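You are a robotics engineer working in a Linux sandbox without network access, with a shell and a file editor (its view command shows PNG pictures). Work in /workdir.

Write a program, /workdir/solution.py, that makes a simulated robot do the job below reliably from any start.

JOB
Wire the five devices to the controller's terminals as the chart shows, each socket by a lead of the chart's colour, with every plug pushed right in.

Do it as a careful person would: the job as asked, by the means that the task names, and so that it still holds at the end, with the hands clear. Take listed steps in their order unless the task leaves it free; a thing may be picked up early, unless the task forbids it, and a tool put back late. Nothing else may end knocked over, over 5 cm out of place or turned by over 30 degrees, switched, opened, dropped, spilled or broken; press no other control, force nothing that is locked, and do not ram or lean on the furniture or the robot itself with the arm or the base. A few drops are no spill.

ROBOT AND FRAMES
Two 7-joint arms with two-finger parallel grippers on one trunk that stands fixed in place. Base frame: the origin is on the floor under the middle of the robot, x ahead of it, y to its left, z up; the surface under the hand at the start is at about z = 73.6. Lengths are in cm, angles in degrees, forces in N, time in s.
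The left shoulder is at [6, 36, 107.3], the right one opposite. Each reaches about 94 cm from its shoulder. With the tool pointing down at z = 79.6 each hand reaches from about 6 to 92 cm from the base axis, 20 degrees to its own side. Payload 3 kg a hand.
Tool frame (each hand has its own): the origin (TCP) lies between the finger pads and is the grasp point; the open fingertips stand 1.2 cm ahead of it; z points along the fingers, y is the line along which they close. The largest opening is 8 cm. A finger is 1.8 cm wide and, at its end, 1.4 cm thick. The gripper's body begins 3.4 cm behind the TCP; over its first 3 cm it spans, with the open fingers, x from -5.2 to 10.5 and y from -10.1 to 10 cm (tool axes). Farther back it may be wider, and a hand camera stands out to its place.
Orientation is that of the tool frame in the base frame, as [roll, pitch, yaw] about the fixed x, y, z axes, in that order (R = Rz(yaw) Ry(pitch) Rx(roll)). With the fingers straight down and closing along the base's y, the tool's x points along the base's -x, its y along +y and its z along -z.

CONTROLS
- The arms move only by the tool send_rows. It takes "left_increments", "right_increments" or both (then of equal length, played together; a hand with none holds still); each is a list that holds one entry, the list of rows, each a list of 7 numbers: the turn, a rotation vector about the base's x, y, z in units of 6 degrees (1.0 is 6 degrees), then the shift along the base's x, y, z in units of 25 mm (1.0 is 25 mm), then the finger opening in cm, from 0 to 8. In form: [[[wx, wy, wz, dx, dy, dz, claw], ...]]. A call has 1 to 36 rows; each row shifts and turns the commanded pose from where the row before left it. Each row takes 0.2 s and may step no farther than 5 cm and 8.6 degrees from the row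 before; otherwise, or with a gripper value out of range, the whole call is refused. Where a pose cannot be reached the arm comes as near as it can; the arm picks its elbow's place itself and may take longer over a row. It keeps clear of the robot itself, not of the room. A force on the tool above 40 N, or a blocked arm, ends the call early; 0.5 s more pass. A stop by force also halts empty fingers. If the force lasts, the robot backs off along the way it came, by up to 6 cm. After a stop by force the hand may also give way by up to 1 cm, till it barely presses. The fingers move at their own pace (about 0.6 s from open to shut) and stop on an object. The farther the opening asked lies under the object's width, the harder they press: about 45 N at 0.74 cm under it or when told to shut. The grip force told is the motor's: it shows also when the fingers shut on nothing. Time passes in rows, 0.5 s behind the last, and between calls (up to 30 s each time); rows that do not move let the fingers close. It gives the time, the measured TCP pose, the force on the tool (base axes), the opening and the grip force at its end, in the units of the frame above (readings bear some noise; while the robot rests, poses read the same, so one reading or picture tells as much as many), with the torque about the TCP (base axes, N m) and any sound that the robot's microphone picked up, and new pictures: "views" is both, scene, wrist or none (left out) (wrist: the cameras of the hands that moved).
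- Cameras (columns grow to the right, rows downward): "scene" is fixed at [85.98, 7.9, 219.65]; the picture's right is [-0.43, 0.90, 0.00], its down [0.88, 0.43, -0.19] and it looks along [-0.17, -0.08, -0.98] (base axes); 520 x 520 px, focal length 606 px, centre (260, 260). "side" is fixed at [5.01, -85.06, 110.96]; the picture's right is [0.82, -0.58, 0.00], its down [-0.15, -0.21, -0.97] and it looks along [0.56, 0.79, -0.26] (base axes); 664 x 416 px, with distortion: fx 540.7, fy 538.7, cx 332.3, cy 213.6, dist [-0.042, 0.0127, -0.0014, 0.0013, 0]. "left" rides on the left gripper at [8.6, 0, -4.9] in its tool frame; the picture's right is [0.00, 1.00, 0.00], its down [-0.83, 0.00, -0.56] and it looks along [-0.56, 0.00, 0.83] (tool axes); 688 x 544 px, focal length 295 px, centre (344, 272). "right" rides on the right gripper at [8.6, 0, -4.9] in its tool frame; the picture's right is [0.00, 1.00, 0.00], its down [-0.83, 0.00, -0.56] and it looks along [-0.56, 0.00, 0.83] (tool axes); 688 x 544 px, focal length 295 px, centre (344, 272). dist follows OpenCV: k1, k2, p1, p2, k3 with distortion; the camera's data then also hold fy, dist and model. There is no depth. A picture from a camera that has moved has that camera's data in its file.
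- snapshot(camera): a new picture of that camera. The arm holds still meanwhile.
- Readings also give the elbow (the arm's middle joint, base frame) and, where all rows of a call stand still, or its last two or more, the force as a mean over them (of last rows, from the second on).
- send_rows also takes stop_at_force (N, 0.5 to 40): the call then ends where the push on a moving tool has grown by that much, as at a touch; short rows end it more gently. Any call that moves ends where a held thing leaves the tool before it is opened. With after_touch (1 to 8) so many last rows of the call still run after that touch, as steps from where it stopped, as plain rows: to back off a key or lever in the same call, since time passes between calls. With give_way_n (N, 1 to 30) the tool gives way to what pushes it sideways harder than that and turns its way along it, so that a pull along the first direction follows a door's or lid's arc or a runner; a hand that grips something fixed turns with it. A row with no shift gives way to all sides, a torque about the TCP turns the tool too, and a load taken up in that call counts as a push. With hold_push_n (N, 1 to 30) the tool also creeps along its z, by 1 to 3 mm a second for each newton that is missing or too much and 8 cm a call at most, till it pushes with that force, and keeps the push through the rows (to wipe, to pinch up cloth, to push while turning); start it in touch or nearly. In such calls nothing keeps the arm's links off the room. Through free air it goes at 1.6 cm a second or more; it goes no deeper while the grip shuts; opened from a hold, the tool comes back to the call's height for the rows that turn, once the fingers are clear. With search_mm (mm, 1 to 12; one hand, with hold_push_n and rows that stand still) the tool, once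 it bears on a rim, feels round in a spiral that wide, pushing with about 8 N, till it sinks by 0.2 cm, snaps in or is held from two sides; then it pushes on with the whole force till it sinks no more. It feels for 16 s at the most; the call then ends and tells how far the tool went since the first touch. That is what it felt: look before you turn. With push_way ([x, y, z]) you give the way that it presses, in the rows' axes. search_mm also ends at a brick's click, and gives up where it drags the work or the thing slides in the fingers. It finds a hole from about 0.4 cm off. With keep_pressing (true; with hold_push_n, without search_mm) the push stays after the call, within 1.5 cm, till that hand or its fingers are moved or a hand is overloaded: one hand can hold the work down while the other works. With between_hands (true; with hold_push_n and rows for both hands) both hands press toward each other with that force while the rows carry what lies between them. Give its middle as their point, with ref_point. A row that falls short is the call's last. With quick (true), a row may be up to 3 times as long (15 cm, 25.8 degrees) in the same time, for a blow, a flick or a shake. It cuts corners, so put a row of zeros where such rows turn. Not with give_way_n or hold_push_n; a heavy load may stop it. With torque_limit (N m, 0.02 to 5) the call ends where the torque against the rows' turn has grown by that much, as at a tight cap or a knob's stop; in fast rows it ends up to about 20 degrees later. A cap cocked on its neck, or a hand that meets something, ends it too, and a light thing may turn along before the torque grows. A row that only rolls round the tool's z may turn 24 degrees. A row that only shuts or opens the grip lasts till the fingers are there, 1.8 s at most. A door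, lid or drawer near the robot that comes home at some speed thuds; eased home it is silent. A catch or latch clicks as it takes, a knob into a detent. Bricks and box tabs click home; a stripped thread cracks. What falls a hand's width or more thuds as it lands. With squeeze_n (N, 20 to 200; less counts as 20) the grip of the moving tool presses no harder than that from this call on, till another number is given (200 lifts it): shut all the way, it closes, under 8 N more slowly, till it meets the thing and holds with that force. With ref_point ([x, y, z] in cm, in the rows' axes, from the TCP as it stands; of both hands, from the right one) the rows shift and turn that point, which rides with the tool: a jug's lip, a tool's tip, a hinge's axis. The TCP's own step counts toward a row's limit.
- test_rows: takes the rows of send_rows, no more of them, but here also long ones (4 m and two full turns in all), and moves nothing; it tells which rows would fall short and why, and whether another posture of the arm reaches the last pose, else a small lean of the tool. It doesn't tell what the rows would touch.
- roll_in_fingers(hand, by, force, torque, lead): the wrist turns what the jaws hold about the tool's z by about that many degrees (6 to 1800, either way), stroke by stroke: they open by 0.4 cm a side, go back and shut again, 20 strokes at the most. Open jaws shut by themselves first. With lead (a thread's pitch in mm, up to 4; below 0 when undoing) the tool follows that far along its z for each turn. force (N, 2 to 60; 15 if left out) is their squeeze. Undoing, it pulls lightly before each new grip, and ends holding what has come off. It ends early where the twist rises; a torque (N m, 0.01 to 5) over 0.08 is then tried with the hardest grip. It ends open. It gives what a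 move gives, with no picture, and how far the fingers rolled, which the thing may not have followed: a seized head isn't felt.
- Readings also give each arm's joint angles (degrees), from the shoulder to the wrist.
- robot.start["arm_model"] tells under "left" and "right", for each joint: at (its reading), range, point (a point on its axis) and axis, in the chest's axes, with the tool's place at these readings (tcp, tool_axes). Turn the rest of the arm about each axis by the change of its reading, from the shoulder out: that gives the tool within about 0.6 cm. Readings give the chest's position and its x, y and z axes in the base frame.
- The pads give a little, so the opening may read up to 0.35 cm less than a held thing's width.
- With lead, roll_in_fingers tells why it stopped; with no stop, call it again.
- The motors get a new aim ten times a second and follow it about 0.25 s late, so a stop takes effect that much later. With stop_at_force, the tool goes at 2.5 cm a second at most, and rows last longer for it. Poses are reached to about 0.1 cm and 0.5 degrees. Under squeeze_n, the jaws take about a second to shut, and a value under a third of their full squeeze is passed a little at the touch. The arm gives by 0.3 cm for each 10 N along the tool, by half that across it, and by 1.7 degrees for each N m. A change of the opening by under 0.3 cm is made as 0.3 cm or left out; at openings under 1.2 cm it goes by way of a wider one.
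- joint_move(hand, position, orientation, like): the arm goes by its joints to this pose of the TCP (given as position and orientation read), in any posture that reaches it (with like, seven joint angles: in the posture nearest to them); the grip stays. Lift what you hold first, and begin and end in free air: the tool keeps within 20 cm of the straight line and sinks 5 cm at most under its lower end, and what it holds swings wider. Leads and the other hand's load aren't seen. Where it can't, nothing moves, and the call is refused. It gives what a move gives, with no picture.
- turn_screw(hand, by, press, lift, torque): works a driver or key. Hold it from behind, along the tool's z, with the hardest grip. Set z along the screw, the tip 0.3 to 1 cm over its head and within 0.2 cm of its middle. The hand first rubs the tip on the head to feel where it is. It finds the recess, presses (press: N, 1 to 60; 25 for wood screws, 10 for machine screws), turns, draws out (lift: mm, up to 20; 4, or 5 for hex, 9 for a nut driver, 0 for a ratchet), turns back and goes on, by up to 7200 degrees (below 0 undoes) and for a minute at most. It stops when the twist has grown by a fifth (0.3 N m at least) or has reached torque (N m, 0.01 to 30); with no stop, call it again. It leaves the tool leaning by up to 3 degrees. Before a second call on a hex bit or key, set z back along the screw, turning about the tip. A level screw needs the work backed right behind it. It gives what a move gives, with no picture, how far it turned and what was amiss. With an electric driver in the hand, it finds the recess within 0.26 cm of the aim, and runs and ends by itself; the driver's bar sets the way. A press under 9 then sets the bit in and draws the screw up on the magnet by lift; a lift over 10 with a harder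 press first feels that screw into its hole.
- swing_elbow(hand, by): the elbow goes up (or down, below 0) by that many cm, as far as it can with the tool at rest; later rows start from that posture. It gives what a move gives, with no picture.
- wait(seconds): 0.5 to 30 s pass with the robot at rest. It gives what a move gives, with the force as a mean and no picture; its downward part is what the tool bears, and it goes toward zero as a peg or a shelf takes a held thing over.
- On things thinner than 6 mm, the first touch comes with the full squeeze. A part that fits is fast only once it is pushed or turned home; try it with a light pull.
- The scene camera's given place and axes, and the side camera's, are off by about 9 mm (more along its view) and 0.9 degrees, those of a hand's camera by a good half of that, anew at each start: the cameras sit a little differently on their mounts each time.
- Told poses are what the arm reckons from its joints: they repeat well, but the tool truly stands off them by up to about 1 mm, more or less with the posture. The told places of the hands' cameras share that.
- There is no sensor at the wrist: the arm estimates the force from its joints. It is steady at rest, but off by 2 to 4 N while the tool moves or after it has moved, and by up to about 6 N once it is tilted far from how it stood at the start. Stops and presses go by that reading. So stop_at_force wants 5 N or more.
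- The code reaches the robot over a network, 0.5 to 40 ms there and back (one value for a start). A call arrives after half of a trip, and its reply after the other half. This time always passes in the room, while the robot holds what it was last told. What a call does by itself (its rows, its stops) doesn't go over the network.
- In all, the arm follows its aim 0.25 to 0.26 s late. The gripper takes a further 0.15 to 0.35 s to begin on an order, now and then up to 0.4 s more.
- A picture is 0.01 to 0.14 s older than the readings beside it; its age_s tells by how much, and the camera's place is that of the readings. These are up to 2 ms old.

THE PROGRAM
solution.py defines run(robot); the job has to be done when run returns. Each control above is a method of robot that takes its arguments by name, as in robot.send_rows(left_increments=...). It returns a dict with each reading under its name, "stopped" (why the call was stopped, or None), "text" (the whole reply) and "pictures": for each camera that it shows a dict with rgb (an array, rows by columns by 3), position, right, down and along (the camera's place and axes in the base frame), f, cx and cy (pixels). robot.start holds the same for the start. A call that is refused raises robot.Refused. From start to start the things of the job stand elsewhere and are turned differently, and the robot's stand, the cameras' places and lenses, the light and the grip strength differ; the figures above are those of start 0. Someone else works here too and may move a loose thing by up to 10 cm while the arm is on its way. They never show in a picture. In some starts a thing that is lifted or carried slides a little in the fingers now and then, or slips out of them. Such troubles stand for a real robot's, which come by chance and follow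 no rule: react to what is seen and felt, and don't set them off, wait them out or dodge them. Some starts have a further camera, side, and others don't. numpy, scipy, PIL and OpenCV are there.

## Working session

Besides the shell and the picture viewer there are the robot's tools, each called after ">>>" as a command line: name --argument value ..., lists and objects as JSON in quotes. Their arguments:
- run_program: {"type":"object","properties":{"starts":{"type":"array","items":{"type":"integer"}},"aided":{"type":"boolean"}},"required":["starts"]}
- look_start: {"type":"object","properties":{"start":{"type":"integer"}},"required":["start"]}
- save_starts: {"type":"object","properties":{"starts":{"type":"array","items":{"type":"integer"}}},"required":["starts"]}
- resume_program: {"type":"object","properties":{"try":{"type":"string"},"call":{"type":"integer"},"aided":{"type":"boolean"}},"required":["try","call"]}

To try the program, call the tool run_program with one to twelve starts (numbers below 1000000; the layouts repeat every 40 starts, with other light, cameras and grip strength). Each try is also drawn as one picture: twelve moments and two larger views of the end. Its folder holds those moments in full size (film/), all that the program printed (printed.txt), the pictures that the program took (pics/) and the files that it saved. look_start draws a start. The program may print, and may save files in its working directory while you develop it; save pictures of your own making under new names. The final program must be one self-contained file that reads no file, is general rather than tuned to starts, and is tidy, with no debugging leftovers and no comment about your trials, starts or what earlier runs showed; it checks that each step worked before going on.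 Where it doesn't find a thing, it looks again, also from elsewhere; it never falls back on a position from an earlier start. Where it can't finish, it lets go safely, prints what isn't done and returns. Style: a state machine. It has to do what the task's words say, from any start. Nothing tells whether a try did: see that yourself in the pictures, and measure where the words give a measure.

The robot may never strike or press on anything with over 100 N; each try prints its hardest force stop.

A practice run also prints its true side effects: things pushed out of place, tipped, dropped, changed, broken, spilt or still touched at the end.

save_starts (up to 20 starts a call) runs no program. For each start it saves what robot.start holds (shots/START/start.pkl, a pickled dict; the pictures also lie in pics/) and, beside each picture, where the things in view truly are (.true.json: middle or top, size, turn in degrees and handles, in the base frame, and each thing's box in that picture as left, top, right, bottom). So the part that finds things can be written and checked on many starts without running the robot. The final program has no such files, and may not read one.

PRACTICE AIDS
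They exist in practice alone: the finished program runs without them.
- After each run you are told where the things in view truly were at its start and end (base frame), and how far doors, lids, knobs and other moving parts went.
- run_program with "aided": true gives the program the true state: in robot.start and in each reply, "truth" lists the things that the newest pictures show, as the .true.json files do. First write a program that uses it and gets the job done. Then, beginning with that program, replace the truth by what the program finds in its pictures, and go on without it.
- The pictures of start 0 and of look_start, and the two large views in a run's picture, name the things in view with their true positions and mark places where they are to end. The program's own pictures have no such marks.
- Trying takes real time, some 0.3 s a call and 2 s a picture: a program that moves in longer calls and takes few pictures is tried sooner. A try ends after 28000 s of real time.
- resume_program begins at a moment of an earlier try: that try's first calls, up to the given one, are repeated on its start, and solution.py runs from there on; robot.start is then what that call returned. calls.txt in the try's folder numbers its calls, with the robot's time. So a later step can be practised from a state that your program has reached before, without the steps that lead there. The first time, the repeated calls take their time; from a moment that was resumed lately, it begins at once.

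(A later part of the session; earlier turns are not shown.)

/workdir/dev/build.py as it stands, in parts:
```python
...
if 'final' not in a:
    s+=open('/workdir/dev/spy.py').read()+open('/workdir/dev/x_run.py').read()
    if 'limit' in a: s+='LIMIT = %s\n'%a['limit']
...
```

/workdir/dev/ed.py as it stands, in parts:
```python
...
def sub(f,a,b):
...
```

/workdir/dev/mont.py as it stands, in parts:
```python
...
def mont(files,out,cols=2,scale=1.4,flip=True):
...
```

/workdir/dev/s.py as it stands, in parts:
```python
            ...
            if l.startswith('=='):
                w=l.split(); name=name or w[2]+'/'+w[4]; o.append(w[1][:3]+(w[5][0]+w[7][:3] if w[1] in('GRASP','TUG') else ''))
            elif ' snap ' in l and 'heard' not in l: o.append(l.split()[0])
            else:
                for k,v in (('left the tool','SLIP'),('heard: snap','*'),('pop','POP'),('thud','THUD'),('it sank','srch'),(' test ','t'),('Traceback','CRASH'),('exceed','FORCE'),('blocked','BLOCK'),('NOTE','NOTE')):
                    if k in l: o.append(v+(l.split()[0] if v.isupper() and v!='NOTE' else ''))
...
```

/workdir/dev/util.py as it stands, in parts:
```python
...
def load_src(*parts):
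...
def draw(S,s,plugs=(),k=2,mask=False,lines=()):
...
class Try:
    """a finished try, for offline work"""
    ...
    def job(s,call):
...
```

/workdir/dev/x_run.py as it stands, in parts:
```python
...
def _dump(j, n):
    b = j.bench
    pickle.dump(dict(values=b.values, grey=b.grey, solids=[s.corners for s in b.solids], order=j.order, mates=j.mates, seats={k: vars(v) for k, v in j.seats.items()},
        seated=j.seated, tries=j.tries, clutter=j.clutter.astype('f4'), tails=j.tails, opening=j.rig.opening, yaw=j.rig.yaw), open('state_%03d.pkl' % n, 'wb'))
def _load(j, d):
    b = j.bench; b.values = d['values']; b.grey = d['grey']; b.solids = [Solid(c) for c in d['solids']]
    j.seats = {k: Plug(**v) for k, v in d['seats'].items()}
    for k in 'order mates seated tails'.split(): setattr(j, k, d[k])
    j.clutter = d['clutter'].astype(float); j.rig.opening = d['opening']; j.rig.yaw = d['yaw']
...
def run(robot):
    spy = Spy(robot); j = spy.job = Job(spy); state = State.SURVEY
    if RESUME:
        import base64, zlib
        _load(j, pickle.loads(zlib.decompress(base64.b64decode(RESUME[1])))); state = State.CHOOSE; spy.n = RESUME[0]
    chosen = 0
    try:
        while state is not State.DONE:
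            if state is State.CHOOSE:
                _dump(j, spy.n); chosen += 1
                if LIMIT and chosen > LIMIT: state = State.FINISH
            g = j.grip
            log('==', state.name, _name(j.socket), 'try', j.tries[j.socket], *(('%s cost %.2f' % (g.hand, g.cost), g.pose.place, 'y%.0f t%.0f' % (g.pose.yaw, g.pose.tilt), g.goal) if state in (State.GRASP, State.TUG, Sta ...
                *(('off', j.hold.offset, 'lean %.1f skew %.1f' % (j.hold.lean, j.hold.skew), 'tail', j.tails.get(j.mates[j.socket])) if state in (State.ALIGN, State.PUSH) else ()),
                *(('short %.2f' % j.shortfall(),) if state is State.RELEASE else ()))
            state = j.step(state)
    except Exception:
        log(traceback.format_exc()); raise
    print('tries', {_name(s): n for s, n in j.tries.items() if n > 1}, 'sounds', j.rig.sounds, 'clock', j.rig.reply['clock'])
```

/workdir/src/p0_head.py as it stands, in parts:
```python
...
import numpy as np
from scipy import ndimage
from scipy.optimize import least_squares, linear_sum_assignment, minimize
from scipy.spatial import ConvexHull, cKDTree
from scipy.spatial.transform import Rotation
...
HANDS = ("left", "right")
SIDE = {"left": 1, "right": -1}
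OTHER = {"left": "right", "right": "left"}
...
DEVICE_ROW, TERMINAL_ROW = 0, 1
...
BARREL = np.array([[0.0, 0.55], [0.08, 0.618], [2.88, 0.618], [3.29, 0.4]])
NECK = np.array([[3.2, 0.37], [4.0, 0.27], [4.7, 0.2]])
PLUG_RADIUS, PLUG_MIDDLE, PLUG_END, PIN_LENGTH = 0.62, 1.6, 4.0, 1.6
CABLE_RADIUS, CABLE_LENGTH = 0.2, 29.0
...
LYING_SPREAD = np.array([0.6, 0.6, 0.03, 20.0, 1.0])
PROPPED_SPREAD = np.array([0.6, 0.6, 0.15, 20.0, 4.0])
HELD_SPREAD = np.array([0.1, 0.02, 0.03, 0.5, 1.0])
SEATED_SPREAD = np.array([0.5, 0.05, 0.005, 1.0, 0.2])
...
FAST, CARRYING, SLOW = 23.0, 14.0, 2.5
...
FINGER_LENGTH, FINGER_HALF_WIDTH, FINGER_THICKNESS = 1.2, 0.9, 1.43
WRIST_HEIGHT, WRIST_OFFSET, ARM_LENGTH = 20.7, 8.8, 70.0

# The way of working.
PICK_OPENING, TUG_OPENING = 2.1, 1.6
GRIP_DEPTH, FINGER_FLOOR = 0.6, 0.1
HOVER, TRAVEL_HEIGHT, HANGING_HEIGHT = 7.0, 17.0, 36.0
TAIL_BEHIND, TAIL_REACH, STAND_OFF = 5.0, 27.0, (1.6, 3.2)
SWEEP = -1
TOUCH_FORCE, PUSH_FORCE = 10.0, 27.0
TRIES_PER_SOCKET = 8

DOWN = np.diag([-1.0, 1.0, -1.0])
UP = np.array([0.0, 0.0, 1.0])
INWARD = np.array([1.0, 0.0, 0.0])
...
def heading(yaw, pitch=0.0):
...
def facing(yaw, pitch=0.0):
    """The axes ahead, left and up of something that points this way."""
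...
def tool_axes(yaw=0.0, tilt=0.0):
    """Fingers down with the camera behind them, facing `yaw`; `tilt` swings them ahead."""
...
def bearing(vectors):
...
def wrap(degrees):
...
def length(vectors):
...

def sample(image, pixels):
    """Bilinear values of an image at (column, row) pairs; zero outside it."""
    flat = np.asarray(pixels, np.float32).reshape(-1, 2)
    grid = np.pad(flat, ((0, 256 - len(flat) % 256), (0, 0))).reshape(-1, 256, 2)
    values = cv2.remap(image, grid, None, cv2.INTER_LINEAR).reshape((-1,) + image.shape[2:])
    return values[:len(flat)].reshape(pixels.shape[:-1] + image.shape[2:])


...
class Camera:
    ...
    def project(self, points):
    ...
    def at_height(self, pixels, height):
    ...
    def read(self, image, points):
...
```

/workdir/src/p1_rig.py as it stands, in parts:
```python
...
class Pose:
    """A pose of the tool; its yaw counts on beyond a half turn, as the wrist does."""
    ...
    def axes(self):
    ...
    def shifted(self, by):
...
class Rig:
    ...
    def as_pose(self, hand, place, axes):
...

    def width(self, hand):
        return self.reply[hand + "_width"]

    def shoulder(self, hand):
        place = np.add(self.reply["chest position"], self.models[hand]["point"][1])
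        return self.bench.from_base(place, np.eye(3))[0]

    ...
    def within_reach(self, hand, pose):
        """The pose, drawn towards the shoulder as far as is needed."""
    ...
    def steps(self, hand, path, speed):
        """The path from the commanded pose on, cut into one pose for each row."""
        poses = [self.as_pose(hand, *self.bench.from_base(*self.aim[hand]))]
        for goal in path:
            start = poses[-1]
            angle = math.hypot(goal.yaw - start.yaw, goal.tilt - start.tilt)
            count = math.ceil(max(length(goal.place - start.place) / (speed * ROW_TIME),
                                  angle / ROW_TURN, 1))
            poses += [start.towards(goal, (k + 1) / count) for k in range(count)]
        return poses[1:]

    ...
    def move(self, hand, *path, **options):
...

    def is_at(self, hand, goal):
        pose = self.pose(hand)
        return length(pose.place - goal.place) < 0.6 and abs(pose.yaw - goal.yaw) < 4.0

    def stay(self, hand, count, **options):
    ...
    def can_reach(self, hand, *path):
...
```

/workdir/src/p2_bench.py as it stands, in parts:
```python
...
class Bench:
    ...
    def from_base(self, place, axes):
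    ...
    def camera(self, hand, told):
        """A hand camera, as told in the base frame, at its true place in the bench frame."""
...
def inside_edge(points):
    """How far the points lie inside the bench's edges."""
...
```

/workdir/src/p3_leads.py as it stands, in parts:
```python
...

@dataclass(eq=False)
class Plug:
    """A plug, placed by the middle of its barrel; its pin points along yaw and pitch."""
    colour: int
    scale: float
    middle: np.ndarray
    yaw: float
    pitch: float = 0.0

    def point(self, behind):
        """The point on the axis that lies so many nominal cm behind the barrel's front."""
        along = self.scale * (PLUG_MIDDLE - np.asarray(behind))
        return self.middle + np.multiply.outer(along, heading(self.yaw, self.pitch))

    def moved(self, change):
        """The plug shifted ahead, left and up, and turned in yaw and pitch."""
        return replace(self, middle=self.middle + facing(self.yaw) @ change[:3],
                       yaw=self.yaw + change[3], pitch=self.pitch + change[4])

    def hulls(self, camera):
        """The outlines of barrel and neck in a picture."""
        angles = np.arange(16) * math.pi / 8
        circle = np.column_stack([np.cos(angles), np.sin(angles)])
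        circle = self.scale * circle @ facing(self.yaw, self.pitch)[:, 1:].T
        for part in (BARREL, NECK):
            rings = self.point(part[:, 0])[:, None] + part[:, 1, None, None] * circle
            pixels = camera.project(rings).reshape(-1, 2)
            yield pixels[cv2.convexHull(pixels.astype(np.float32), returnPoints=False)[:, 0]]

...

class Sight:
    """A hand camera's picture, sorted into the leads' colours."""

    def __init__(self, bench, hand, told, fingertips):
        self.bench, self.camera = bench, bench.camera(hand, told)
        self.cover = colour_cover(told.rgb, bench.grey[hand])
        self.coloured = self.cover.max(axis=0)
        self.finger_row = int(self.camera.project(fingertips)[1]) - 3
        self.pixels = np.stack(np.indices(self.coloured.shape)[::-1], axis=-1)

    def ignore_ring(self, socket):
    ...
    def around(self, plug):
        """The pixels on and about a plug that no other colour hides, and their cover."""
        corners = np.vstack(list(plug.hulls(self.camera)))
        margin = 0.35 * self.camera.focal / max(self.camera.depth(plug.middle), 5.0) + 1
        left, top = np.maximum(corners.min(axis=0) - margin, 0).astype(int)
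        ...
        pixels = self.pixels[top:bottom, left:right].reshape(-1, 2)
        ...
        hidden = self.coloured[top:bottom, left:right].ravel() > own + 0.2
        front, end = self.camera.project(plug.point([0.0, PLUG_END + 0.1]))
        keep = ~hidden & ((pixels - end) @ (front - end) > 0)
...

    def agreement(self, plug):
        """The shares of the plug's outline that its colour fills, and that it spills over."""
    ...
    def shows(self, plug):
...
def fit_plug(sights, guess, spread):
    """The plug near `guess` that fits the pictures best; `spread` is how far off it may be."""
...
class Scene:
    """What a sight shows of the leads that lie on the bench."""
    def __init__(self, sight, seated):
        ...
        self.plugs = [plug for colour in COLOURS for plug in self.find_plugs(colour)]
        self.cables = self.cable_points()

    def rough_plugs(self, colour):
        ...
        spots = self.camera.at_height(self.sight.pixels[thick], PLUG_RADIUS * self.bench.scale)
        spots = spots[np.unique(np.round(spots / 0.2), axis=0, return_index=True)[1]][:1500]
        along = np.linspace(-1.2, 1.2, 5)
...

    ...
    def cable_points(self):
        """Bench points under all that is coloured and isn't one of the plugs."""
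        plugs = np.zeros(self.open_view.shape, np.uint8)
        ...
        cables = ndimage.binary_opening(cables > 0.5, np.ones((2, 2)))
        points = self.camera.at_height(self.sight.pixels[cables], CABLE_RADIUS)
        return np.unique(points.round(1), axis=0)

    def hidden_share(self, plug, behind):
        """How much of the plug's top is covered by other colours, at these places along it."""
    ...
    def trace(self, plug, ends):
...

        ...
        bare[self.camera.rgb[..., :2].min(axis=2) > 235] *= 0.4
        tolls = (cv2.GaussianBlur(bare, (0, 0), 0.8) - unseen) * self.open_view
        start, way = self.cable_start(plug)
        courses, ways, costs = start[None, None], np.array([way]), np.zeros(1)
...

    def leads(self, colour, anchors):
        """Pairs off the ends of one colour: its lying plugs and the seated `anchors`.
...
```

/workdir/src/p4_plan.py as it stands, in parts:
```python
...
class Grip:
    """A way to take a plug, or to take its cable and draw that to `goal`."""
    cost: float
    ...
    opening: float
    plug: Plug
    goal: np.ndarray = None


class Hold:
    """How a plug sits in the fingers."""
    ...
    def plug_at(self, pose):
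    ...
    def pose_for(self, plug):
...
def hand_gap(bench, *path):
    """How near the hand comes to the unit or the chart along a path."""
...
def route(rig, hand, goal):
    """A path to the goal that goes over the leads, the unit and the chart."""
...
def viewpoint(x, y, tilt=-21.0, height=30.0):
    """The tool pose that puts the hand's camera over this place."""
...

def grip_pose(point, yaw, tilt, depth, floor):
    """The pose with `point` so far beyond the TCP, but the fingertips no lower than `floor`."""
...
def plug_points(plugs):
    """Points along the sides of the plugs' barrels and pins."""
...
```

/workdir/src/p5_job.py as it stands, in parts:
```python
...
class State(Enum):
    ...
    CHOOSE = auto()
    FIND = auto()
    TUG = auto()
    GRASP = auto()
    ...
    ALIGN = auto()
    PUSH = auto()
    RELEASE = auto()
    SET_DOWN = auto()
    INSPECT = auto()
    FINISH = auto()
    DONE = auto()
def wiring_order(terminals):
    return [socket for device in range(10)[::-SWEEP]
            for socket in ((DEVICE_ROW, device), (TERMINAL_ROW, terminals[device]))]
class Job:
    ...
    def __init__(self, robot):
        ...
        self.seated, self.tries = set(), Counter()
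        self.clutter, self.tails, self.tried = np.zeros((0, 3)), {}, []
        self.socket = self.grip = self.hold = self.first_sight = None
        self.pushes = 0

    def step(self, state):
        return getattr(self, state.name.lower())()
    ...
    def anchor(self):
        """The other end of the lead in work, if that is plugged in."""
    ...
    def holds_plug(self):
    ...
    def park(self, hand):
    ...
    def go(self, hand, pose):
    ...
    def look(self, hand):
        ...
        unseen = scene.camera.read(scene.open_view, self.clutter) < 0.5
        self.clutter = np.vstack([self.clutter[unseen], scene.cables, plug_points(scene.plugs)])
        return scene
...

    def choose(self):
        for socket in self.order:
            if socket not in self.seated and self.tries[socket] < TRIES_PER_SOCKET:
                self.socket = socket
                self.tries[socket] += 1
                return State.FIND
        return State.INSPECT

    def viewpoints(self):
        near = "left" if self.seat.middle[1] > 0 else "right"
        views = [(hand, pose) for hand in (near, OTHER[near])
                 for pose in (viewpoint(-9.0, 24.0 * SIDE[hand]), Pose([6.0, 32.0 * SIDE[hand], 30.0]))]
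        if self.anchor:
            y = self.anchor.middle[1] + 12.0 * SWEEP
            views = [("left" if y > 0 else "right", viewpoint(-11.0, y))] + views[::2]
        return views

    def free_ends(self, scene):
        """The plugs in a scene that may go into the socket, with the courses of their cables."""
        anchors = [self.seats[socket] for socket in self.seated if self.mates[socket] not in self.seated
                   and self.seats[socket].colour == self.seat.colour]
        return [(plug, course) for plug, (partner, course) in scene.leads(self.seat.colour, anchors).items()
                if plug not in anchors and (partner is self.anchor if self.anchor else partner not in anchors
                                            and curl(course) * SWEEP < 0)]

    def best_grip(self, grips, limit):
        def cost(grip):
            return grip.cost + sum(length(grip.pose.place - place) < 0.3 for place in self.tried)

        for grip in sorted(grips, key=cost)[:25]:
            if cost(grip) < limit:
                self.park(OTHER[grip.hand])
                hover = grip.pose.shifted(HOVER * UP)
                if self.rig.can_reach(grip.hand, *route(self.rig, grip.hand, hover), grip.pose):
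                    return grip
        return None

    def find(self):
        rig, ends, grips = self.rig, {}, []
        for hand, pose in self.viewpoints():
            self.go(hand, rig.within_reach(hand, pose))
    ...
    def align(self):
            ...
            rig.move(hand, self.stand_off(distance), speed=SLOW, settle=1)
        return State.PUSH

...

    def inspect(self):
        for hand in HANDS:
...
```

View /workdir/tmp/m.png

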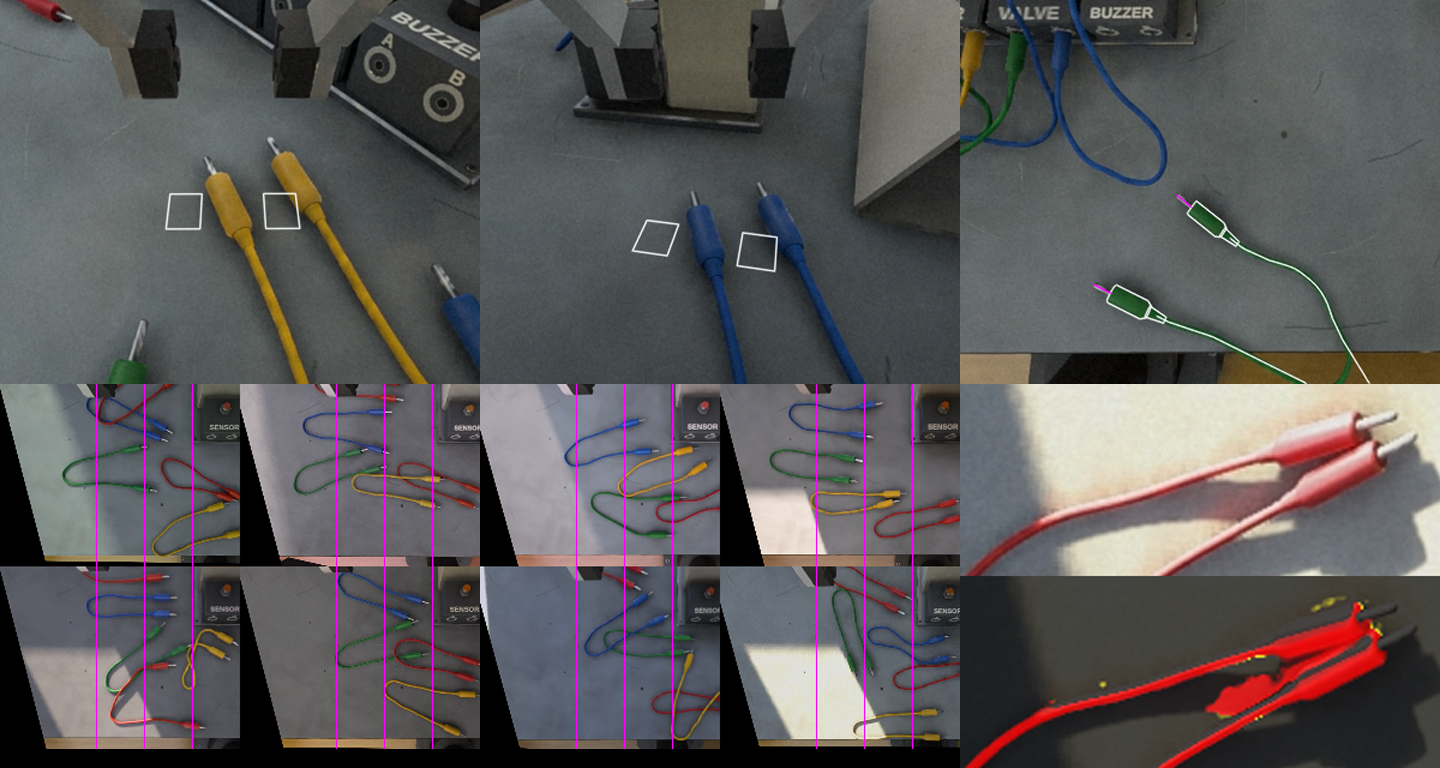

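```bash
cd /workdir && python3 - <<'E'
import sys; sys.path.insert(0,'dev')
from ed import *
s=open('src/p0_head.py').read()
a=s.index('# The way of working.'); b=s.index('DOWN = np.diag')
s=s[:a]+'''# The way of working.
PICK_OPENING, TUG_OPENING = 2.0, 1.4
HOVER, TUG_HEIGHT, TRAVEL_HEIGHT, HANGING_HEIGHT = 7.0, 2.7, 17.0, 36.0
TAIL_PLACE, TAIL_YAW = np.array([-13.0, -11.5, 0.0]), -70.0  # from its lead's device socket
STAND_OFF = (1.6, 3.2)
TOUCH_FORCE, PUSH_FORCE = 10.0, 34.0
TRIES_PER_SOCKET = 12

'''+s[b:]
s=s.replace('HELD_SPREAD = np.array([0.1, 0.02, 0.03, 0.5, 1.0])','HELD_SPREAD = np.array([0.3, 0.2, 0.015, 0.5, 10.0])')
s=s.replace('WRIST_HEIGHT, WRIST_OFFSET, ARM_LENGTH = 20.7, 8.8, 70.0\n','WRIST_HEIGHT, WRIST_OFFSET, ARM_LENGTH = 20.7, 8.8, 70.0\nSTIFFNESS = np.array([70.0, 70.0, 35.0])  # N for each cm\n')
s=s.replace('NECK = np.array([[3.2, 0.37], [4.0, 0.27], [4.7, 0.2]])','NECK = np.array([[3.2, 0.36], [4.0, 0.27]])')
s=s.replace('''def sample(image''','''def distance_to(others, points):
    """How far each of the points is from the nearest of the others, seen from above."""
    return cKDTree(others[:, :2]).query(points[..., :2])[0]


def thinned(points, spacing):
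    return points[np.unique(np.round(points / spacing), axis=0, return_index=True)[1]]


def sample(image''')
s=s.replace('from scipy import ndimage\n','from scipy import ndimage\nfrom scipy.cluster.hierarchy import fclusterdata\n')
open('src/p0_head.py','w').write(s)

f='src/p3_leads.py'
sub(f,'''    def hulls(self, camera):''','''    def footprint(self):
        """Points all round the plug, pin and neck included."""
        behind = np.arange(-PIN_LENGTH, PLUG_END, 0.2)
        radii = self.scale * np.interp(behind, *np.vstack([[-0.01, 0.2], BARREL, NECK[1]]).T)
        return np.vstack([self.point(behind) + np.outer(radii, heading(self.yaw + side))
                          for side in (90, -90)])

    def hulls(self, camera):''')
sub(f,'''class Sight:''','''@dataclass(eq=False)
class Lead:
    """What shows of a loose lead; `plug` is the end to take first, where `course` begins."""
    colour: int
    points: np.ndarray
    plug: Plug = None
    partner: Plug = None
    course: np.ndarray = None


def footprints(plugs):
    return np.reshape([plug.footprint() for plug in plugs if plug], (-1, 3))


def curl(course):
    """How far a cable turns to the left about its middle."""
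    turns = wrap(np.diff(bearing(np.diff(course, axis=0))))
    return turns[len(turns) // 4:-len(turns) // 4].sum()


class Sight:''')
sub(f,'''        self.pixels = np.stack(np.indices''','''        bright = told.rgb[..., :2].min(axis=2) > np.clip(1.8 * bench.grey[hand].mean(), 170, 225)
        self.glare = cv2.blur(bright.astype(np.float32), (41, 41))
        self.pixels = np.stack(np.indices''')
sub(f,"plug.point([0.0, PLUG_END + 0.1])","plug.point([0.0, PLUG_END])")
sub(f,'''        self.cables = self.cable_points()
''','''        self.cables, self.cable_colours = self.cable_points()
        self.points = np.vstack([self.cables, footprints(self.plugs)])
''')
sub(f,"spots = spots[np.unique(np.round(spots / 0.2), axis=0, return_index=True)[1]][:1500]","spots = thinned(spots, 0.2)[:1500]")
sub(f,'''"""Bench points under all that is coloured and isn't one of the plugs."""''','''"""Bench points under all that is coloured and isn't one of the plugs, and their colours."""''')
sub(f,'''        points = self.camera.at_height(self.sight.pixels[cables], CABLE_RADIUS)
        return np.unique(points.round(1), axis=0)
''','''        points = thinned(self.camera.at_height(self.sight.pixels[cables], CABLE_RADIUS), 0.1)
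        return points, np.argmax([self.camera.read(each, points) for each in self.sight.cover], axis=0)

    def cable_at(self, colour, spot):
        """The middle and bearing of a single cable near the spot, or None."""
        own = self.cables[self.cable_colours == colour]
        for _ in range(2):
            near = own[length(own - spot) < 1.0]
            if len(near) < 15:
                return None
            spot = near.mean(axis=0)
        (narrow, wide), axes = np.linalg.eigh(np.cov(near[:, :2].T))
        return (spot, bearing(axes[:, 1])) if narrow < 0.2 ** 2 and wide > 0.48 ** 2 else None
''')
sub(f,'''        tolls = (cv2.GaussianBlur(bare, (0, 0), 0.8) - unseen) * self.open_view
''','''        tolls = cv2.GaussianBlur(bare, (0, 0), 0.8) - unseen
        overhanging = (inside_edge(self.ground) < 0) & (tolls < 0) & (cv2.blur(bare, (15, 15)) > 0.4)
        tolls *= np.maximum(self.open_view, overhanging)
''')
sub(f,'def leads(self, colour, anchors):','def pair_off(self, colour, anchors):')
s=open(f).read()+'''
    def loose_leads(self, colour, loops):
        """The loose leads of a colour; `loops` holds the cable ends of those plugged in."""
        rest = np.vstack([self.cables[self.cable_colours == colour],
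                          footprints(plug for plug in self.plugs if plug.colour == colour)])
        leads = []
        for plug, (partner, course) in self.pair_off(colour, []).items():
            if curl(course) > 90.0 and self.clear_of(loops, course).mean() > 0.1:
                outline = np.vstack([course, footprints([plug, partner])])
                leads.append(Lead(colour, rest[distance_to(outline, rest) < 0.7], plug, partner, course))
        for lead in leads:
            rest = rest[distance_to(lead.points, rest) > 1.5]
        rest = thinned(rest[self.clear_of(loops, rest)], 0.3)
        if len(rest) > 1:
            groups = fclusterdata(rest, 2.5, "distance")
            leads += [Lead(colour, rest[groups == group])
                      for group, count in Counter(groups).items() if count > 25]
        return leads

    def clear_of(self, loops, points):
        """Whether no cable that hangs between these pairs of ends could show at the points."""
        rays = np.array([self.camera.at_height(self.camera.project(points), z) for z in (0, 3, 6, 9)])
        spans = length(rays[:, :, None, None] - np.reshape(loops, (-1, 2, 3))).sum(axis=3)
        return (spans > CABLE_LENGTH - 0.5).all(axis=(0, 2))
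'''
open(f,'w').write(s)

f='src/p4_plan.py'
s=open(f).read()
s=s[:s.index('def grip_pose')]+'''def grip_pose(point, yaw, tilt, floor=0.0):
    """The pose that has `point` well between the pads, but the fingertips not below `floor`."""
    fingers = tool_axes(yaw, tilt)[:, 2]
    depth = max(0.3, (floor + FINGER_LENGTH + 0.004 * abs(tilt) - point[2]) / -fingers[2])
    return Pose(point - depth * fingers, yaw, tilt)


def finger_gap(points, centre, yaw, opening):
    """How far the nearest of the points is from the patch of bench that the open fingers span."""
    size = (FINGER_HALF_WIDTH, opening / 2 + FINGER_THICKNESS)
    return (np.abs((points - centre) @ facing(yaw)[:, :2]) - size).max(axis=1).min(initial=9.0)


def arm_choices(rig, pose, hands=HANDS):
    """The hands, and the turns of their wrists, that may take this pose: (cost, hand, pose)."""
    gap = hand_gap(rig.bench, pose)
    if gap < 0.35:
        return
    for hand, turns in itertools.product(hands, (-1, 0, 1)):
        turned = replace(pose, yaw=wrap(pose.yaw) + 360.0 * turns)
        across = -SIDE[hand] * pose.place[1]
        spare_turn, spare_reach = rig.spare_turn(hand, turned), rig.spare_reach(hand, turned)
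        if across < 22.0 and spare_turn > -15.0 and spare_reach > 0.0:
            yield (0.06 * max(0.0, 15.0 - spare_turn) + 0.2 * max(0.0, 4.0 - spare_reach)
                   + 0.04 * max(0.0, across) + 0.5 * max(0.0, 1.5 - gap)
                   + 0.002 * abs(turned.yaw)), hand, turned


def plug_grips(rig, scene, plug, hands, leaning):
    """The ways to take a plug by its barrel; `hands` gives the cost of each that may do it."""
    others = footprints(other for other in scene.plugs
                        if length((other.middle - plug.middle)[:2]) > 0.7)
    cables = scene.cables[distance_to(plug.point(np.arange(0.0, 5.0, 0.3)), scene.cables) > 0.85]
    places, leans = ((2.2, 2.0), [15]) if leaning else ((1.75, 1.4, 2.1), (0, 10))
    for behind, skew, lean in itertools.product(places, (0, -10, 10, -20, 20), leans):
        centre, yaw, opening = plug.point(behind), plug.yaw + skew, PICK_OPENING + 0.03 * abs(skew)
        to_plugs, to_cables = (finger_gap(each, centre, yaw, opening) for each in (others, cables))
        if to_plugs < 0.1 or scene.hidden_share(plug, behind + np.linspace(-1, 1, 9)) > 0.05:
            continue
        cost = (abs(behind - places[0]) + 0.05 * abs(skew) + 0.1 * (lean - leans[0])
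                + 2 * max(0.0, 0.5 - to_plugs) + 1.5 * max(0.0, 0.4 - to_cables) + 1.5 * (to_cables < 0))
        opening += np.clip(min(to_plugs, to_cables) - 0.4, 0.0, 0.8)
        tilt = np.clip(plug.pitch + lean, -15.0, 16.0)
        pose = grip_pose(centre, yaw, tilt, 0.03 if to_cables > 0 else 0.3)
        for more, hand, turned in arm_choices(rig, pose, hands):
            yield Grip(cost + more + hands[hand], hand, turned, opening, plug.colour, plug)


def crowding(rig, clutter, spots, hands):
    """How bad the spots are for taking a plug: near clutter, an edge or the unit, or far off."""
    reach = np.min([length((spots - rig.shoulder(hand))[:, :2]) for hand in hands], axis=0)
    beside = np.abs(spots[:, 1]) - 26.5 * rig.bench.scale
    return (1.0 * np.maximum(0.0, 3.5 - distance_to(clutter, spots))
            + 1.5 * np.maximum(0.0, 4.0 - inside_edge(spots))
            + 1.0 * np.maximum(0.0, -np.maximum(beside, -13.0 - spots[:, 0]))
            + 0.8 * np.maximum(0.0, reach - 73.0))


def landing_depth(seats, points):
    """How far the points lie inside the patches where the free ends of these plugs' leads land."""
    middles = np.array([TAIL_PLACE + (0.0, seat.middle[1], 0.0) for seat in seats])
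    return ((4.0, 5.0) - np.abs(points[..., None, :] - middles)[..., :2]).min(axis=-1).max(axis=-1)


def cable_grip(rig, scene, colour, spot):
    """The ways to take a cable near a spot."""
    found = scene.cable_at(colour, spot)
    if not found or inside_edge(found[0]) < 0.6:
        return
    point, way = found
    others = scene.points[distance_to(point + np.outer(np.arange(-8, 9) / 4, heading(way)),
                                      scene.points) > 0.5]
    for skew in (0, 25, -25):
        opening = TUG_OPENING + 0.03 * abs(skew)
        gap = finger_gap(others, point, way + skew, opening)
        for flip, tilt in itertools.product((0, 180), (0, 12, -15, -30)) if gap > 0.05 else ():
            cost = 0.04 * (abs(tilt) + abs(skew)) + 2 * max(0.0, 0.5 - gap)
            for more, hand, pose in arm_choices(rig, grip_pose(point, way + skew + flip, tilt)):
                yield Grip(cost + more, hand, pose, opening + np.clip(gap - 0.4, 0.0, 1.0), colour)


def tugs(rig, scene, lead, clutter, hands, seats):
    """The ways to draw a lead by its cable to where `hands` can take its plug.

    The lead keeps its shape, but a plug lags sideways, the more the farther it is from the
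    fingers. It is kept off the landing places that belong to `seats`.
    """
    clutter = clutter[distance_to(lead.points, clutter) > 0.8]
    pulls = np.array([far * heading(yaw) for far in (4, 7, 10, 14, 19, 25) for yaw in range(0, 360, 15)])
    body = thinned(lead.points, 1.5)
    moved = body + pulls[:, None]
    swept = body + np.multiply.outer((0.25, 0.5, 0.75, 1.0), pulls)[:, :, None]
    costs = (0.04 * length(pulls) + 1.5 * np.maximum(0.0, 2.0 - inside_edge(moved)).max(axis=1)
             + 0.5 * length(pulls) * (distance_to(clutter, swept) < 0.8).mean(axis=(0, 2))
             + 2.0 * np.maximum(0.0, -rig.bench.gap(swept + 0.5 * UP)).max(axis=(0, 2)))
    if seats:
        costs += 2.0 * np.clip(landing_depth(seats, moved).max(axis=1) + 1.0, 0.0, 3.0)
    for spot in thinned(lead.points, 1.0):
        if lead.plug:
            share = length(lead.course - spot).argmin() / len(lead.course)
            left = heading(lead.plug.yaw + 90)
            lag = np.outer(np.clip(pulls @ left, -6.0, 6.0), left)
            ends = lead.plug.middle + pulls - min(1.0, 1.6 * share) * lag
            more = crowding(rig, clutter, ends, hands) + 5.0 * scene.camera.read(scene.sight.glare, ends)
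            more += 0.15 * np.maximum(0.0, pulls @ heading(lead.plug.yaw))
            if lead.partner:
                others = lead.partner.middle + pulls - min(1.0, 1.6 - 1.6 * share) * lag
                more += 1.2 * np.maximum(0.0, 5.0 - (ends - others) @ left)
        else:
            ends = body.mean(axis=0) + pulls
            more = (0.5 * crowding(rig, clutter, ends, hands) + 2.0 * (length(pulls) < 6.0)
                    + 8.0 * scene.camera.read(scene.sight.glare, moved).mean(axis=1)
                    + 1.5 - 0.15 * (pulls / length(pulls)[:, None]) @ (spot - body.mean(axis=0)))
        for grip in sorted(cable_grip(rig, scene, lead.colour, spot), key=lambda each: each.cost)[:3]:
            for k in np.argsort(costs + more)[:4]:
                if hand_gap(rig.bench, grip.pose.shifted(pulls[k])) > 0.5:
                    yield replace(grip, cost=2.5 + grip.cost + costs[k] + more[k], pull=pulls[k])


def laying_path(rig, hand, goal):
    """Lifts a lead clear, takes it round the unit and spreads it out to the right of the goal."""
    start = rig.pose(hand)
    x, y, _ = start.place
    hanging = [start, Pose([-10.0, goal.place[1] - 17.0, 0.0], 30.0)]
    if x > -8.0 and abs(y) > 20.0:
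        hanging.insert(1, Pose([-14.0, math.copysign(max(26.0, abs(y)), y), 0.0], 0.7 * start.yaw))
    return [rig.within_reach(hand, pose.at_height(HANGING_HEIGHT)) for pose in hanging] + [
        Pose([-10.0, goal.place[1] - 8.0, 24.0], 30.0), goal.at_height(15.0), goal]


def looping_path(rig, hand, goal):
    """Takes a lead's free end over the other leads to the goal."""
    return [rig.pose(hand).at_height(14.0), goal.at_height(14.5), goal]
'''
s=s.replace('''to take its cable and draw that to `goal`."""''','''to take a cable and draw it along by `pull`."""''').replace('''    plug: Plug
    goal: np.ndarray = None
''','''    colour: int
    plug: Plug = None
    pull: np.ndarray = None

    def onward(self):
        """Where the hand goes once it has shut."""
        if self.plug:
            return []
        lifted = self.pose.at_height(TUG_HEIGHT)
        return [lifted, lifted.shifted(self.pull), self.pose.shifted(self.pull + 0.6 * UP)]
''')
open(f,'w').write(s)

f='src/p5_job.py'
s=open(f).read()
head=s[:s.index('    def choose(self):')]
tail=s[s.index('    def inspect(self):'):]
head=head.replace('''    FIND = auto()
''','''    CLEAR = auto()
    FIND_LEAD = auto()
    FIND_END = auto()
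''').replace('''    PUSH = auto()
''','''    INSERT = auto()
    PRESS = auto()
    REGRIP = auto()
''').replace('''    SET_DOWN = auto()
''','''    SET_DOWN = auto()
    UNPLUG = auto()
''').replace('range(10)[::-SWEEP]','range(10)').replace('scene.cables, plug_points(scene.plugs)])','thinned(scene.points, 0.3)])')
head=head.replace('self.clutter, self.tails, self.tried = np.zeros((0, 3)), {}, []','self.clutter, self.tried = np.zeros((0, 3)), []')
mid='''    def choose(self):
        for socket in self.order:
            ready = socket[0] == DEVICE_ROW or self.mates[socket] in self.seated
            if ready and socket not in self.seated and self.tries[socket] < TRIES_PER_SOCKET:
                if socket != self.socket:
                    self.socket, self.tried = socket, []
                self.tries[socket] += 1
                return State.FIND_END if self.anchor else State.CLEAR
        return State.INSPECT

    def hands(self):
        """The hands that reach the socket, each with a cost for having to stretch."""
        pose = Pose(self.seat.middle + UP)
        spare = {hand: self.rig.spare_reach(hand, pose) for hand in HANDS}
        return {hand: 0.15 * max(0.0, 10.0 - spare[hand]) for hand in HANDS
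                if spare[hand] >= min(2.5, max(spare.values()))}

    def look_down(self, y):
        hand = "left" if y > -6.0 else "right"
        self.go(hand, self.rig.within_reach(hand, viewpoint(-11.0, y)))
        return self.look(hand)

    def loose_leads(self, scene, colour):
        loops = [[self.seats[end].point(PLUG_END) for end in (socket, self.mates[socket])]
                 for socket in self.seated if self.seats[socket].colour == colour]
        return scene.loose_leads(colour, loops)

    def take_best(self, grips, scene):
        """Settles on the cheapest grip that is in reach; gives the state that carries it out."""
        def cost(grip):
            return grip.cost + 2.0 * sum(length(grip.pose.place - place) < 0.9 for place in self.tried)

        for grip in sorted(grips, key=cost)[:25]:
            self.park(OTHER[grip.hand])
            path = route(self.rig, grip.hand, grip.pose.shifted(HOVER * UP))
            if self.rig.can_reach(grip.hand, *path, grip.pose, *grip.onward()):
                self.grip, self.first_sight = grip, scene.sight
                self.tried.append(grip.pose.place)
                return State.GRASP if grip.plug else State.TUG
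        return None

    def clear(self):
        """Draws loose leads away from where the free end of the next lead will land."""
        if self.tries[self.socket] > 4:
            return State.FIND_LEAD
        scene = self.look_down(self.seat.middle[1] - 7.0)
        coming = [self.seats[socket] for socket in self.order
                  if socket[0] == DEVICE_ROW and socket not in self.seated]
        grips = [grip for colour in COLOURS if colour != self.seat.colour
                 for lead in self.loose_leads(scene, colour)
                 if landing_depth([self.seat], lead.points).max() > 0.0
                 for grip in tugs(self.rig, scene, lead, self.clutter, HANDS, coming)]
        return self.take_best(grips, scene) or State.FIND_LEAD

    def find_lead(self):
        """Looks for a lead of the socket's colour, and prefers one that would get in the way."""
        rig, hands = self.rig, self.hands()
        for hand in HANDS if self.seat.middle[1] > 0 else HANDS[::-1]:
            for pose in (viewpoint(-9.0, 24.0 * SIDE[hand]), Pose([6.0, 32.0 * SIDE[hand], 30.0])):
                self.go(hand, rig.within_reach(hand, pose))
                scene, grips = self.look(hand), []
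                for lead in self.loose_leads(scene, self.seat.colour):
                    ways = list(plug_grips(rig, scene, lead.plug, hands, self.leaning)) if lead.plug else []
                    if self.tried or min((grip.cost for grip in ways), default=9.0) > 2.5:
                        ways += tugs(rig, scene, lead, self.clutter, hands, [])
                    remote = 0.4 * length(lead.points.mean(axis=0) + 13.0 * INWARD)
                    grips += [replace(grip, cost=grip.cost + remote) for grip in ways]
                state = self.take_best(grips, scene)
                if state:
                    return state
        self.tries[self.socket] += 4
        return State.CHOOSE

    def find_end(self):
        """Looks for the free end of the lead that is plugged in by its other end."""
        for beside in (-7.0, -16.0):
            scene = self.look_down(self.anchor.middle[1] + beside)
            plug, _ = scene.pair_off(self.seat.colour, [self.anchor])[self.anchor]
            grips = plug_grips(self.rig, scene, plug, self.hands(), self.leaning) if plug else []
            state = self.take_best(grips, scene)
            if state and len(self.tried) < 4:
                return state
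        return State.UNPLUG

    def close_on(self, grip):
        rig = self.rig
        self.grip, rig.opening[grip.hand] = grip, grip.opening
        rig.move(grip.hand, grip.pose.shifted(2.2 * UP), speed=CARRYING, settle=1)
        rig.move(grip.hand, grip.pose, speed=SLOW, stop_at_force=TOUCH_FORCE)
        if length(rig.pose(grip.hand).place - grip.pose.place) < 0.4:
            rig.grip(grip.hand, 0.0)

    def let_go(self):
        rig, hand = self.rig, self.hand
        rig.grip(hand, max(PICK_OPENING, rig.opening[hand]))
        pose = rig.pose(hand)
        rig.move(hand, pose.shifted(-HOVER * pose.axes[:, 2]), speed=8.0)
        return State.CHOOSE

    def hover(self):
        """A close look from above the chosen grip."""
        self.rig.opening[self.hand] = self.grip.opening
        self.go(self.hand, self.grip.pose.shifted(HOVER * UP))
        return Scene(self.rig.sight(self.hand), [self.seats[socket] for socket in self.seated])

    def like_chosen(self, grips):
        """The cheapest of the grips that differ little from the chosen one."""
        return min((grip for grip in grips if grip.hand == self.hand
                    and abs(grip.pose.yaw - self.grip.pose.yaw) < 45.0
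                    and abs(grip.pose.tilt - self.grip.pose.tilt) < 20.0),
                   key=lambda grip: grip.cost, default=None)

    def tug(self):
        rig, pose = self.rig, self.grip.pose
        spot = pose.place + (pose.place[2] - CABLE_RADIUS) / -pose.axes[2, 2] * pose.axes[:, 2]
        grip = self.like_chosen(cable_grip(rig, self.hover(), self.grip.colour, spot))
        if not grip:
            return State.CHOOSE
        self.close_on(replace(grip, pull=self.grip.pull))
        if 0.1 < rig.width(self.hand) < 0.5:
            rig.move(self.hand, *self.grip.onward(), speed=6.0)
        return self.let_go()

    def grasp(self):
        rig, scene = self.rig, self.hover()
        sights = [self.first_sight, scene.sight]
        plug = fit_plug(sights, self.grip.plug, PROPPED_SPREAD)
        if plug.middle[2] < PLUG_RADIUS + 0.18:
            plug = fit_plug(sights[1:], self.grip.plug, LYING_SPREAD)
        grip = self.like_chosen(plug_grips(rig, scene, plug, self.hands(), self.leaning))
        if not grip or min(sight.agreement(plug)[0] for sight in sights) < 0.75:
            return State.CHOOSE
        self.close_on(grip)
        return self.take_hold(plug)

    def take_hold(self, plug):
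        if not self.holds_plug():
            return self.let_go()
        self.hold = Hold(self.rig.pose(self.hand), plug)
        self.hold.offset[1] = self.hold.skew = 0.0
        self.pushes = 0
        return State.CARRY

    def short_of_home(self, distance):
        """The pose that has the held plug so far from being right in."""
        return self.hold.pose_for(self.seat).shifted(-distance * INWARD)

    def stand_off(self):
        return self.short_of_home(PIN_LENGTH + STAND_OFF[self.socket[0]])

    def shortfall(self):
        return (self.short_of_home(0.0).place - self.rig.pose(self.hand).place) @ INWARD

    def carry(self):
        rig, hand, goal = self.rig, self.hand, self.stand_off()
        path = (looping_path if self.anchor else laying_path)(rig, hand, goal)
        arrived = (rig.move(hand, *path[:-1], speed=CARRYING)
                   and rig.move(hand, goal, speed=6.0, settle=2))
        if not self.holds_plug():
            return self.let_go()
        return State.ALIGN if arrived else State.SET_DOWN

    def see_hold(self):
        """Measures how the plug sits in the fingers; tells whether it shows there."""
        sight, pose = self.rig.sight(self.hand), self.rig.pose(self.hand)
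        if self.socket[0] == TERMINAL_ROW:
            sight.ignore_ring(self.socket)
        plug = self.hold.plug_at(pose)
        for _ in range(2):
            plug = fit_plug([sight], plug, HELD_SPREAD)
        if sight.shows(plug):
            self.hold = Hold(pose, plug)
        return sight.shows(plug)

    def align(self):
        if not self.holds_plug():
            return self.let_go()
        if self.pushes >= 3 or not self.see_hold():
            return State.SET_DOWN
        if not (9.0 if self.leaning else -14.0) < self.hold.lean < 30.0:
            return State.SET_DOWN
        for distance in (0.8, 0.25):
            self.rig.move(self.hand, self.short_of_home(PIN_LENGTH + distance), speed=SLOW, settle=1)
        return State.INSERT

    def back_off(self):
        self.rig.move(self.hand, self.stand_off(), speed=SLOW, settle=2)
        return State.ALIGN

    def insert(self):
        """Brings the pin into the socket, feeling for the hole if it meets the rim."""
        rig, hand = self.rig, self.hand
        self.pushes += 1
        self.regrips = 0
        rig.sounds.discard("snap")
        rig.move(hand, self.short_of_home(0.7), speed=1.5, stop_at_force=TOUCH_FORCE)
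        if self.shortfall() > PIN_LENGTH - 0.4:
            rig.stay(hand, 2, hold_push_n=12.0, search_mm=3, push_way=self.bench.axes[:, 0].tolist())
        return State.PRESS if self.shortfall() < PIN_LENGTH - 0.3 else self.back_off()

    def press(self):
        """Pushes till the plug snaps home; a leaning hand first has to take it farther back."""
        rig, hand = self.rig, self.hand
        limit = 0.65 if self.leaning and not self.regrips else -0.4
        stalls = 0
        while "snap" not in rig.sounds and stalls < 3 and self.shortfall() > limit + 0.05:
            before, force = self.shortfall(), rig.force(hand)
            step = 0.6 * (force - np.clip(force, -2.5, 2.5)) / STIFFNESS
            step[0] = min((PUSH_FORCE + force[0]) / STIFFNESS[0], before - limit + 0.05)
            rig.nudge(hand, step)
            stalls += before - self.shortfall() < 0.04
        rig.move(hand, rig.pose(hand))
        if "snap" in rig.sounds:
            return State.RELEASE
        if self.regrips < 3 and self.gap_seen(rig.sight(hand), self.socket) < 1.0:
            return State.REGRIP
        return self.back_off()

    def gap_seen(self, sight, socket):
        """How far the socket's plug is seen to stand out; infinite if none shows in line with it."""
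        if socket[0] == TERMINAL_ROW:
            sight.ignore_ring(socket)
        seat = self.seats[socket]
        plug = fit_plug([sight], replace(seat, middle=seat.middle - 0.3 * INWARD), SEATED_SPREAD)
        return (seat.middle - plug.middle) @ INWARD if sight.shows(plug) else np.inf

    def socket_grip(self, plug):
        """The pose that takes a plug in its socket by the barrel's rear."""
        behind, lean = (2.8, 20.0) if self.leaning else (2.0, 0.0)
        return grip_pose(plug.point(behind), 0.0, lean)

    def regrip(self):
        """Lets the plug right itself in the socket and takes it anew."""
        rig, hand = self.rig, self.hand
        self.regrips += 1
        plug = replace(self.seat, middle=self.seat.middle - max(0.1, self.shortfall()) * INWARD)
        rig.grip(hand, PICK_OPENING)
        pose = self.socket_grip(plug).shifted([0.0, -self.hold.offset[1], 0.0])
        rig.move(hand, pose, speed=SLOW, settle=1)
        rig.grip(hand, 0.0)
        self.hold = Hold(rig.pose(hand), plug)
        return State.PRESS if self.holds_plug() else self.let_go()

    def release(self):
        self.seated.add(self.socket)
        return self.let_go()

    def set_down(self):
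        """Lays the held plug on the bench, to be taken anew."""
        rig, hand = self.rig, self.hand
        if self.anchor:
            goal = Pose(TAIL_PLACE + (0.0, self.anchor.middle[1], 2.4), TAIL_YAW)
        else:
            goal = Pose([-17.5, self.seat.middle[1] - 8.0, 2.4], 80.0)
        rig.move(hand, rig.pose(hand).at_height(14.0), goal.at_height(14.0), goal.at_height(4.5),
                 speed=CARRYING)
        rig.move(hand, goal, speed=SLOW, stop_at_force=TOUCH_FORCE)
        return self.let_go()

    def unplug(self):
        """Draws out a plug whose lead's free end can't be taken, to lay the lead anew."""
        rig = self.rig
        self.socket = self.mates[self.socket]
        hands = self.hands()
        hand, pose = min(hands, key=hands.get), self.socket_grip(self.seat)
        rig.opening[hand] = PICK_OPENING
        self.go(hand, pose.shifted(-HOVER * pose.axes[:, 2]))
        self.close_on(Grip(0.0, hand, pose, PICK_OPENING, self.seat.colour, self.seat))
        state = self.take_hold(self.seat)
        if state is State.CARRY:
            rig.move(hand, self.stand_off().shifted(-2.0 * INWARD), speed=1.5)
            self.seated.remove(self.socket)
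        return state

'''
open(f,'w').write(head+mid+tail)
sub(f,'        self.pushes = 0\n\n    def step','        self.pushes = self.regrips = 0\n\n    def step')
f='src/p1_rig.py'
sub(f,'''    def shoulder(self, hand):''','''    def force(self, hand):
        return np.array(self.reply[hand + "_force"]) @ self.bench.axes

    def shoulder(self, hand):''')
sub(f,'''        poses = [self.as_pose(hand, *self.bench.from_base(*self.aim[hand]))]
''','''        poses = [self.commanded(hand)]
''')
sub(f,'''    def width(self, hand):''','''    def commanded(self, hand):
        return self.as_pose(hand, *self.bench.from_base(*self.aim[hand]))

    def width(self, hand):''')
sub(f,'''    def is_at(self, hand, goal):''','''    def nudge(self, hand, by):
        self.move(hand, self.commanded(hand).shifted(by), speed=1.5)

    def is_at(self, hand, goal):''')
f='dev/x_run.py'
s=open(f).read().replace(' tails=j.tails,','').replace('seated tails','seated').replace('g.goal','COLOUR_NAMES[g.colour], g.pull').replace(", 'tail', j.tails.get(j.mates[j.socket])","").replace('State.PUSH','State.INSERT').replace('state is State.RELEASE','state in (State.RELEASE, State.PRESS, State.REGRIP)')
open(f,'w').write(s)
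f='dev/s.py'
s=open(f).read().replace("r'FIN[ \\dt]+GRA\\S+[ \\d]+CAR[ \\d]+ALI[ \\d]+PUS( \\*| srch)+ REL[ \\d]+'","r'(CLE[ \\d]+)?FIN[ \\dt]+GRA\\S+[ \\d]+CAR[ \\d]+ALI[ \\d]+INS( srch)? PRE( \\d+ REG PRE)? \\* REL'").replace("'exceed'","'passed its limit'").replace("('NOTE','NOTE')","('NOTE','NOTE'),('out of reach','FAR')").replace("w[7][:3]","w[7][:-3]")
open(f,'w').write(s)
E
cat > dev/t_tug.py <<'E'
from util import *; import time
S=load_src(); ims=[]
for a in sys.argv[1:]:
    r,c,col,*sock=a.split(':'); c=int(c); col='rygb'.index(col)
    t=Try(S,r); j=t.job(c); t0=time.time(); sc=j.look(t.hand(c)); t1=time.time(); leads=j.loose_leads(sc,col); t2=time.time(); L=[]
    seats=[j.seats[0,k] for k in range(int(sock[0]),10)] if sock else []
    for lead in leads:
        G=sorted(S.tugs(j.rig,sc,lead,j.clutter,S.HANDS,seats),key=lambda g:g.cost)
        P=sorted(S.plug_grips(j.rig,sc,lead.plug,dict(left=0,right=0),False),key=lambda g:g.cost) if lead.plug else []
        print(a,bool(lead.plug),bool(lead.partner),len(G),[round(g.cost,1) for g in G[:1]+P[:1]],'t %.1f %.1f %.1f'%(t1-t0,t2-t1,time.time()-t2))
        for g in G[:1]:
            p=g.pose.place*(1,1,0); w=(g.opening/2+1.43)*S.heading(g.pose.yaw+90); L+=[np.array([p-w,p+w,p,p+g.pull])]
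    ims.append(draw(S,sc.sight,[l.plug for l in leads if l.plug],k=1,lines=L)[130:])
mont(ims,'tmp/m.png',3,.8)
E
python3 dev/t_tug.py 12.0:61:y 12.8:24:r 12.8:208:r 12.8:208:b 12.8:275:r 12.8:451:g 12.3:91:y 12.3:382:g:4 12.0:66:y:3
```

```text
12.0:61:y True True 324 [np.float64(2.9)] t 0.6 0.1 0.4
12.8:24:r True True 372 [np.float64(7.8)] t 0.8 0.3 0.4
12.8:24:r False False 60 [np.float64(4.0)] t 0.8 0.3 0.5
12.8:208:b False False 219 [np.float64(3.5)] t 0.6 0.1 0.3
12.8:275:r False False 216 [np.float64(4.9)] t 0.5 0.0 0.3
12.8:451:g False False 204 [np.float64(3.8)] t 0.6 0.2 0.3
12.8:451:g False False 60 [np.float64(4.5)] t 0.6 0.2 0.4
12.3:91:y True True 244 [np.float64(5.5)] t 0.6 0.1 0.3
12.3:382:g:4 True True 408 [np.float64(6.0), np.float64(0.5)] t 0.7 0.2 0.5
12.3:382:g:4 False False 111 [np.float64(3.8)] t 0.7 0.2 0.8
12.0:66:y:3 True True 365 [np.float64(4.5), np.float64(1.3)] t 0.7 0.1 0.5
```

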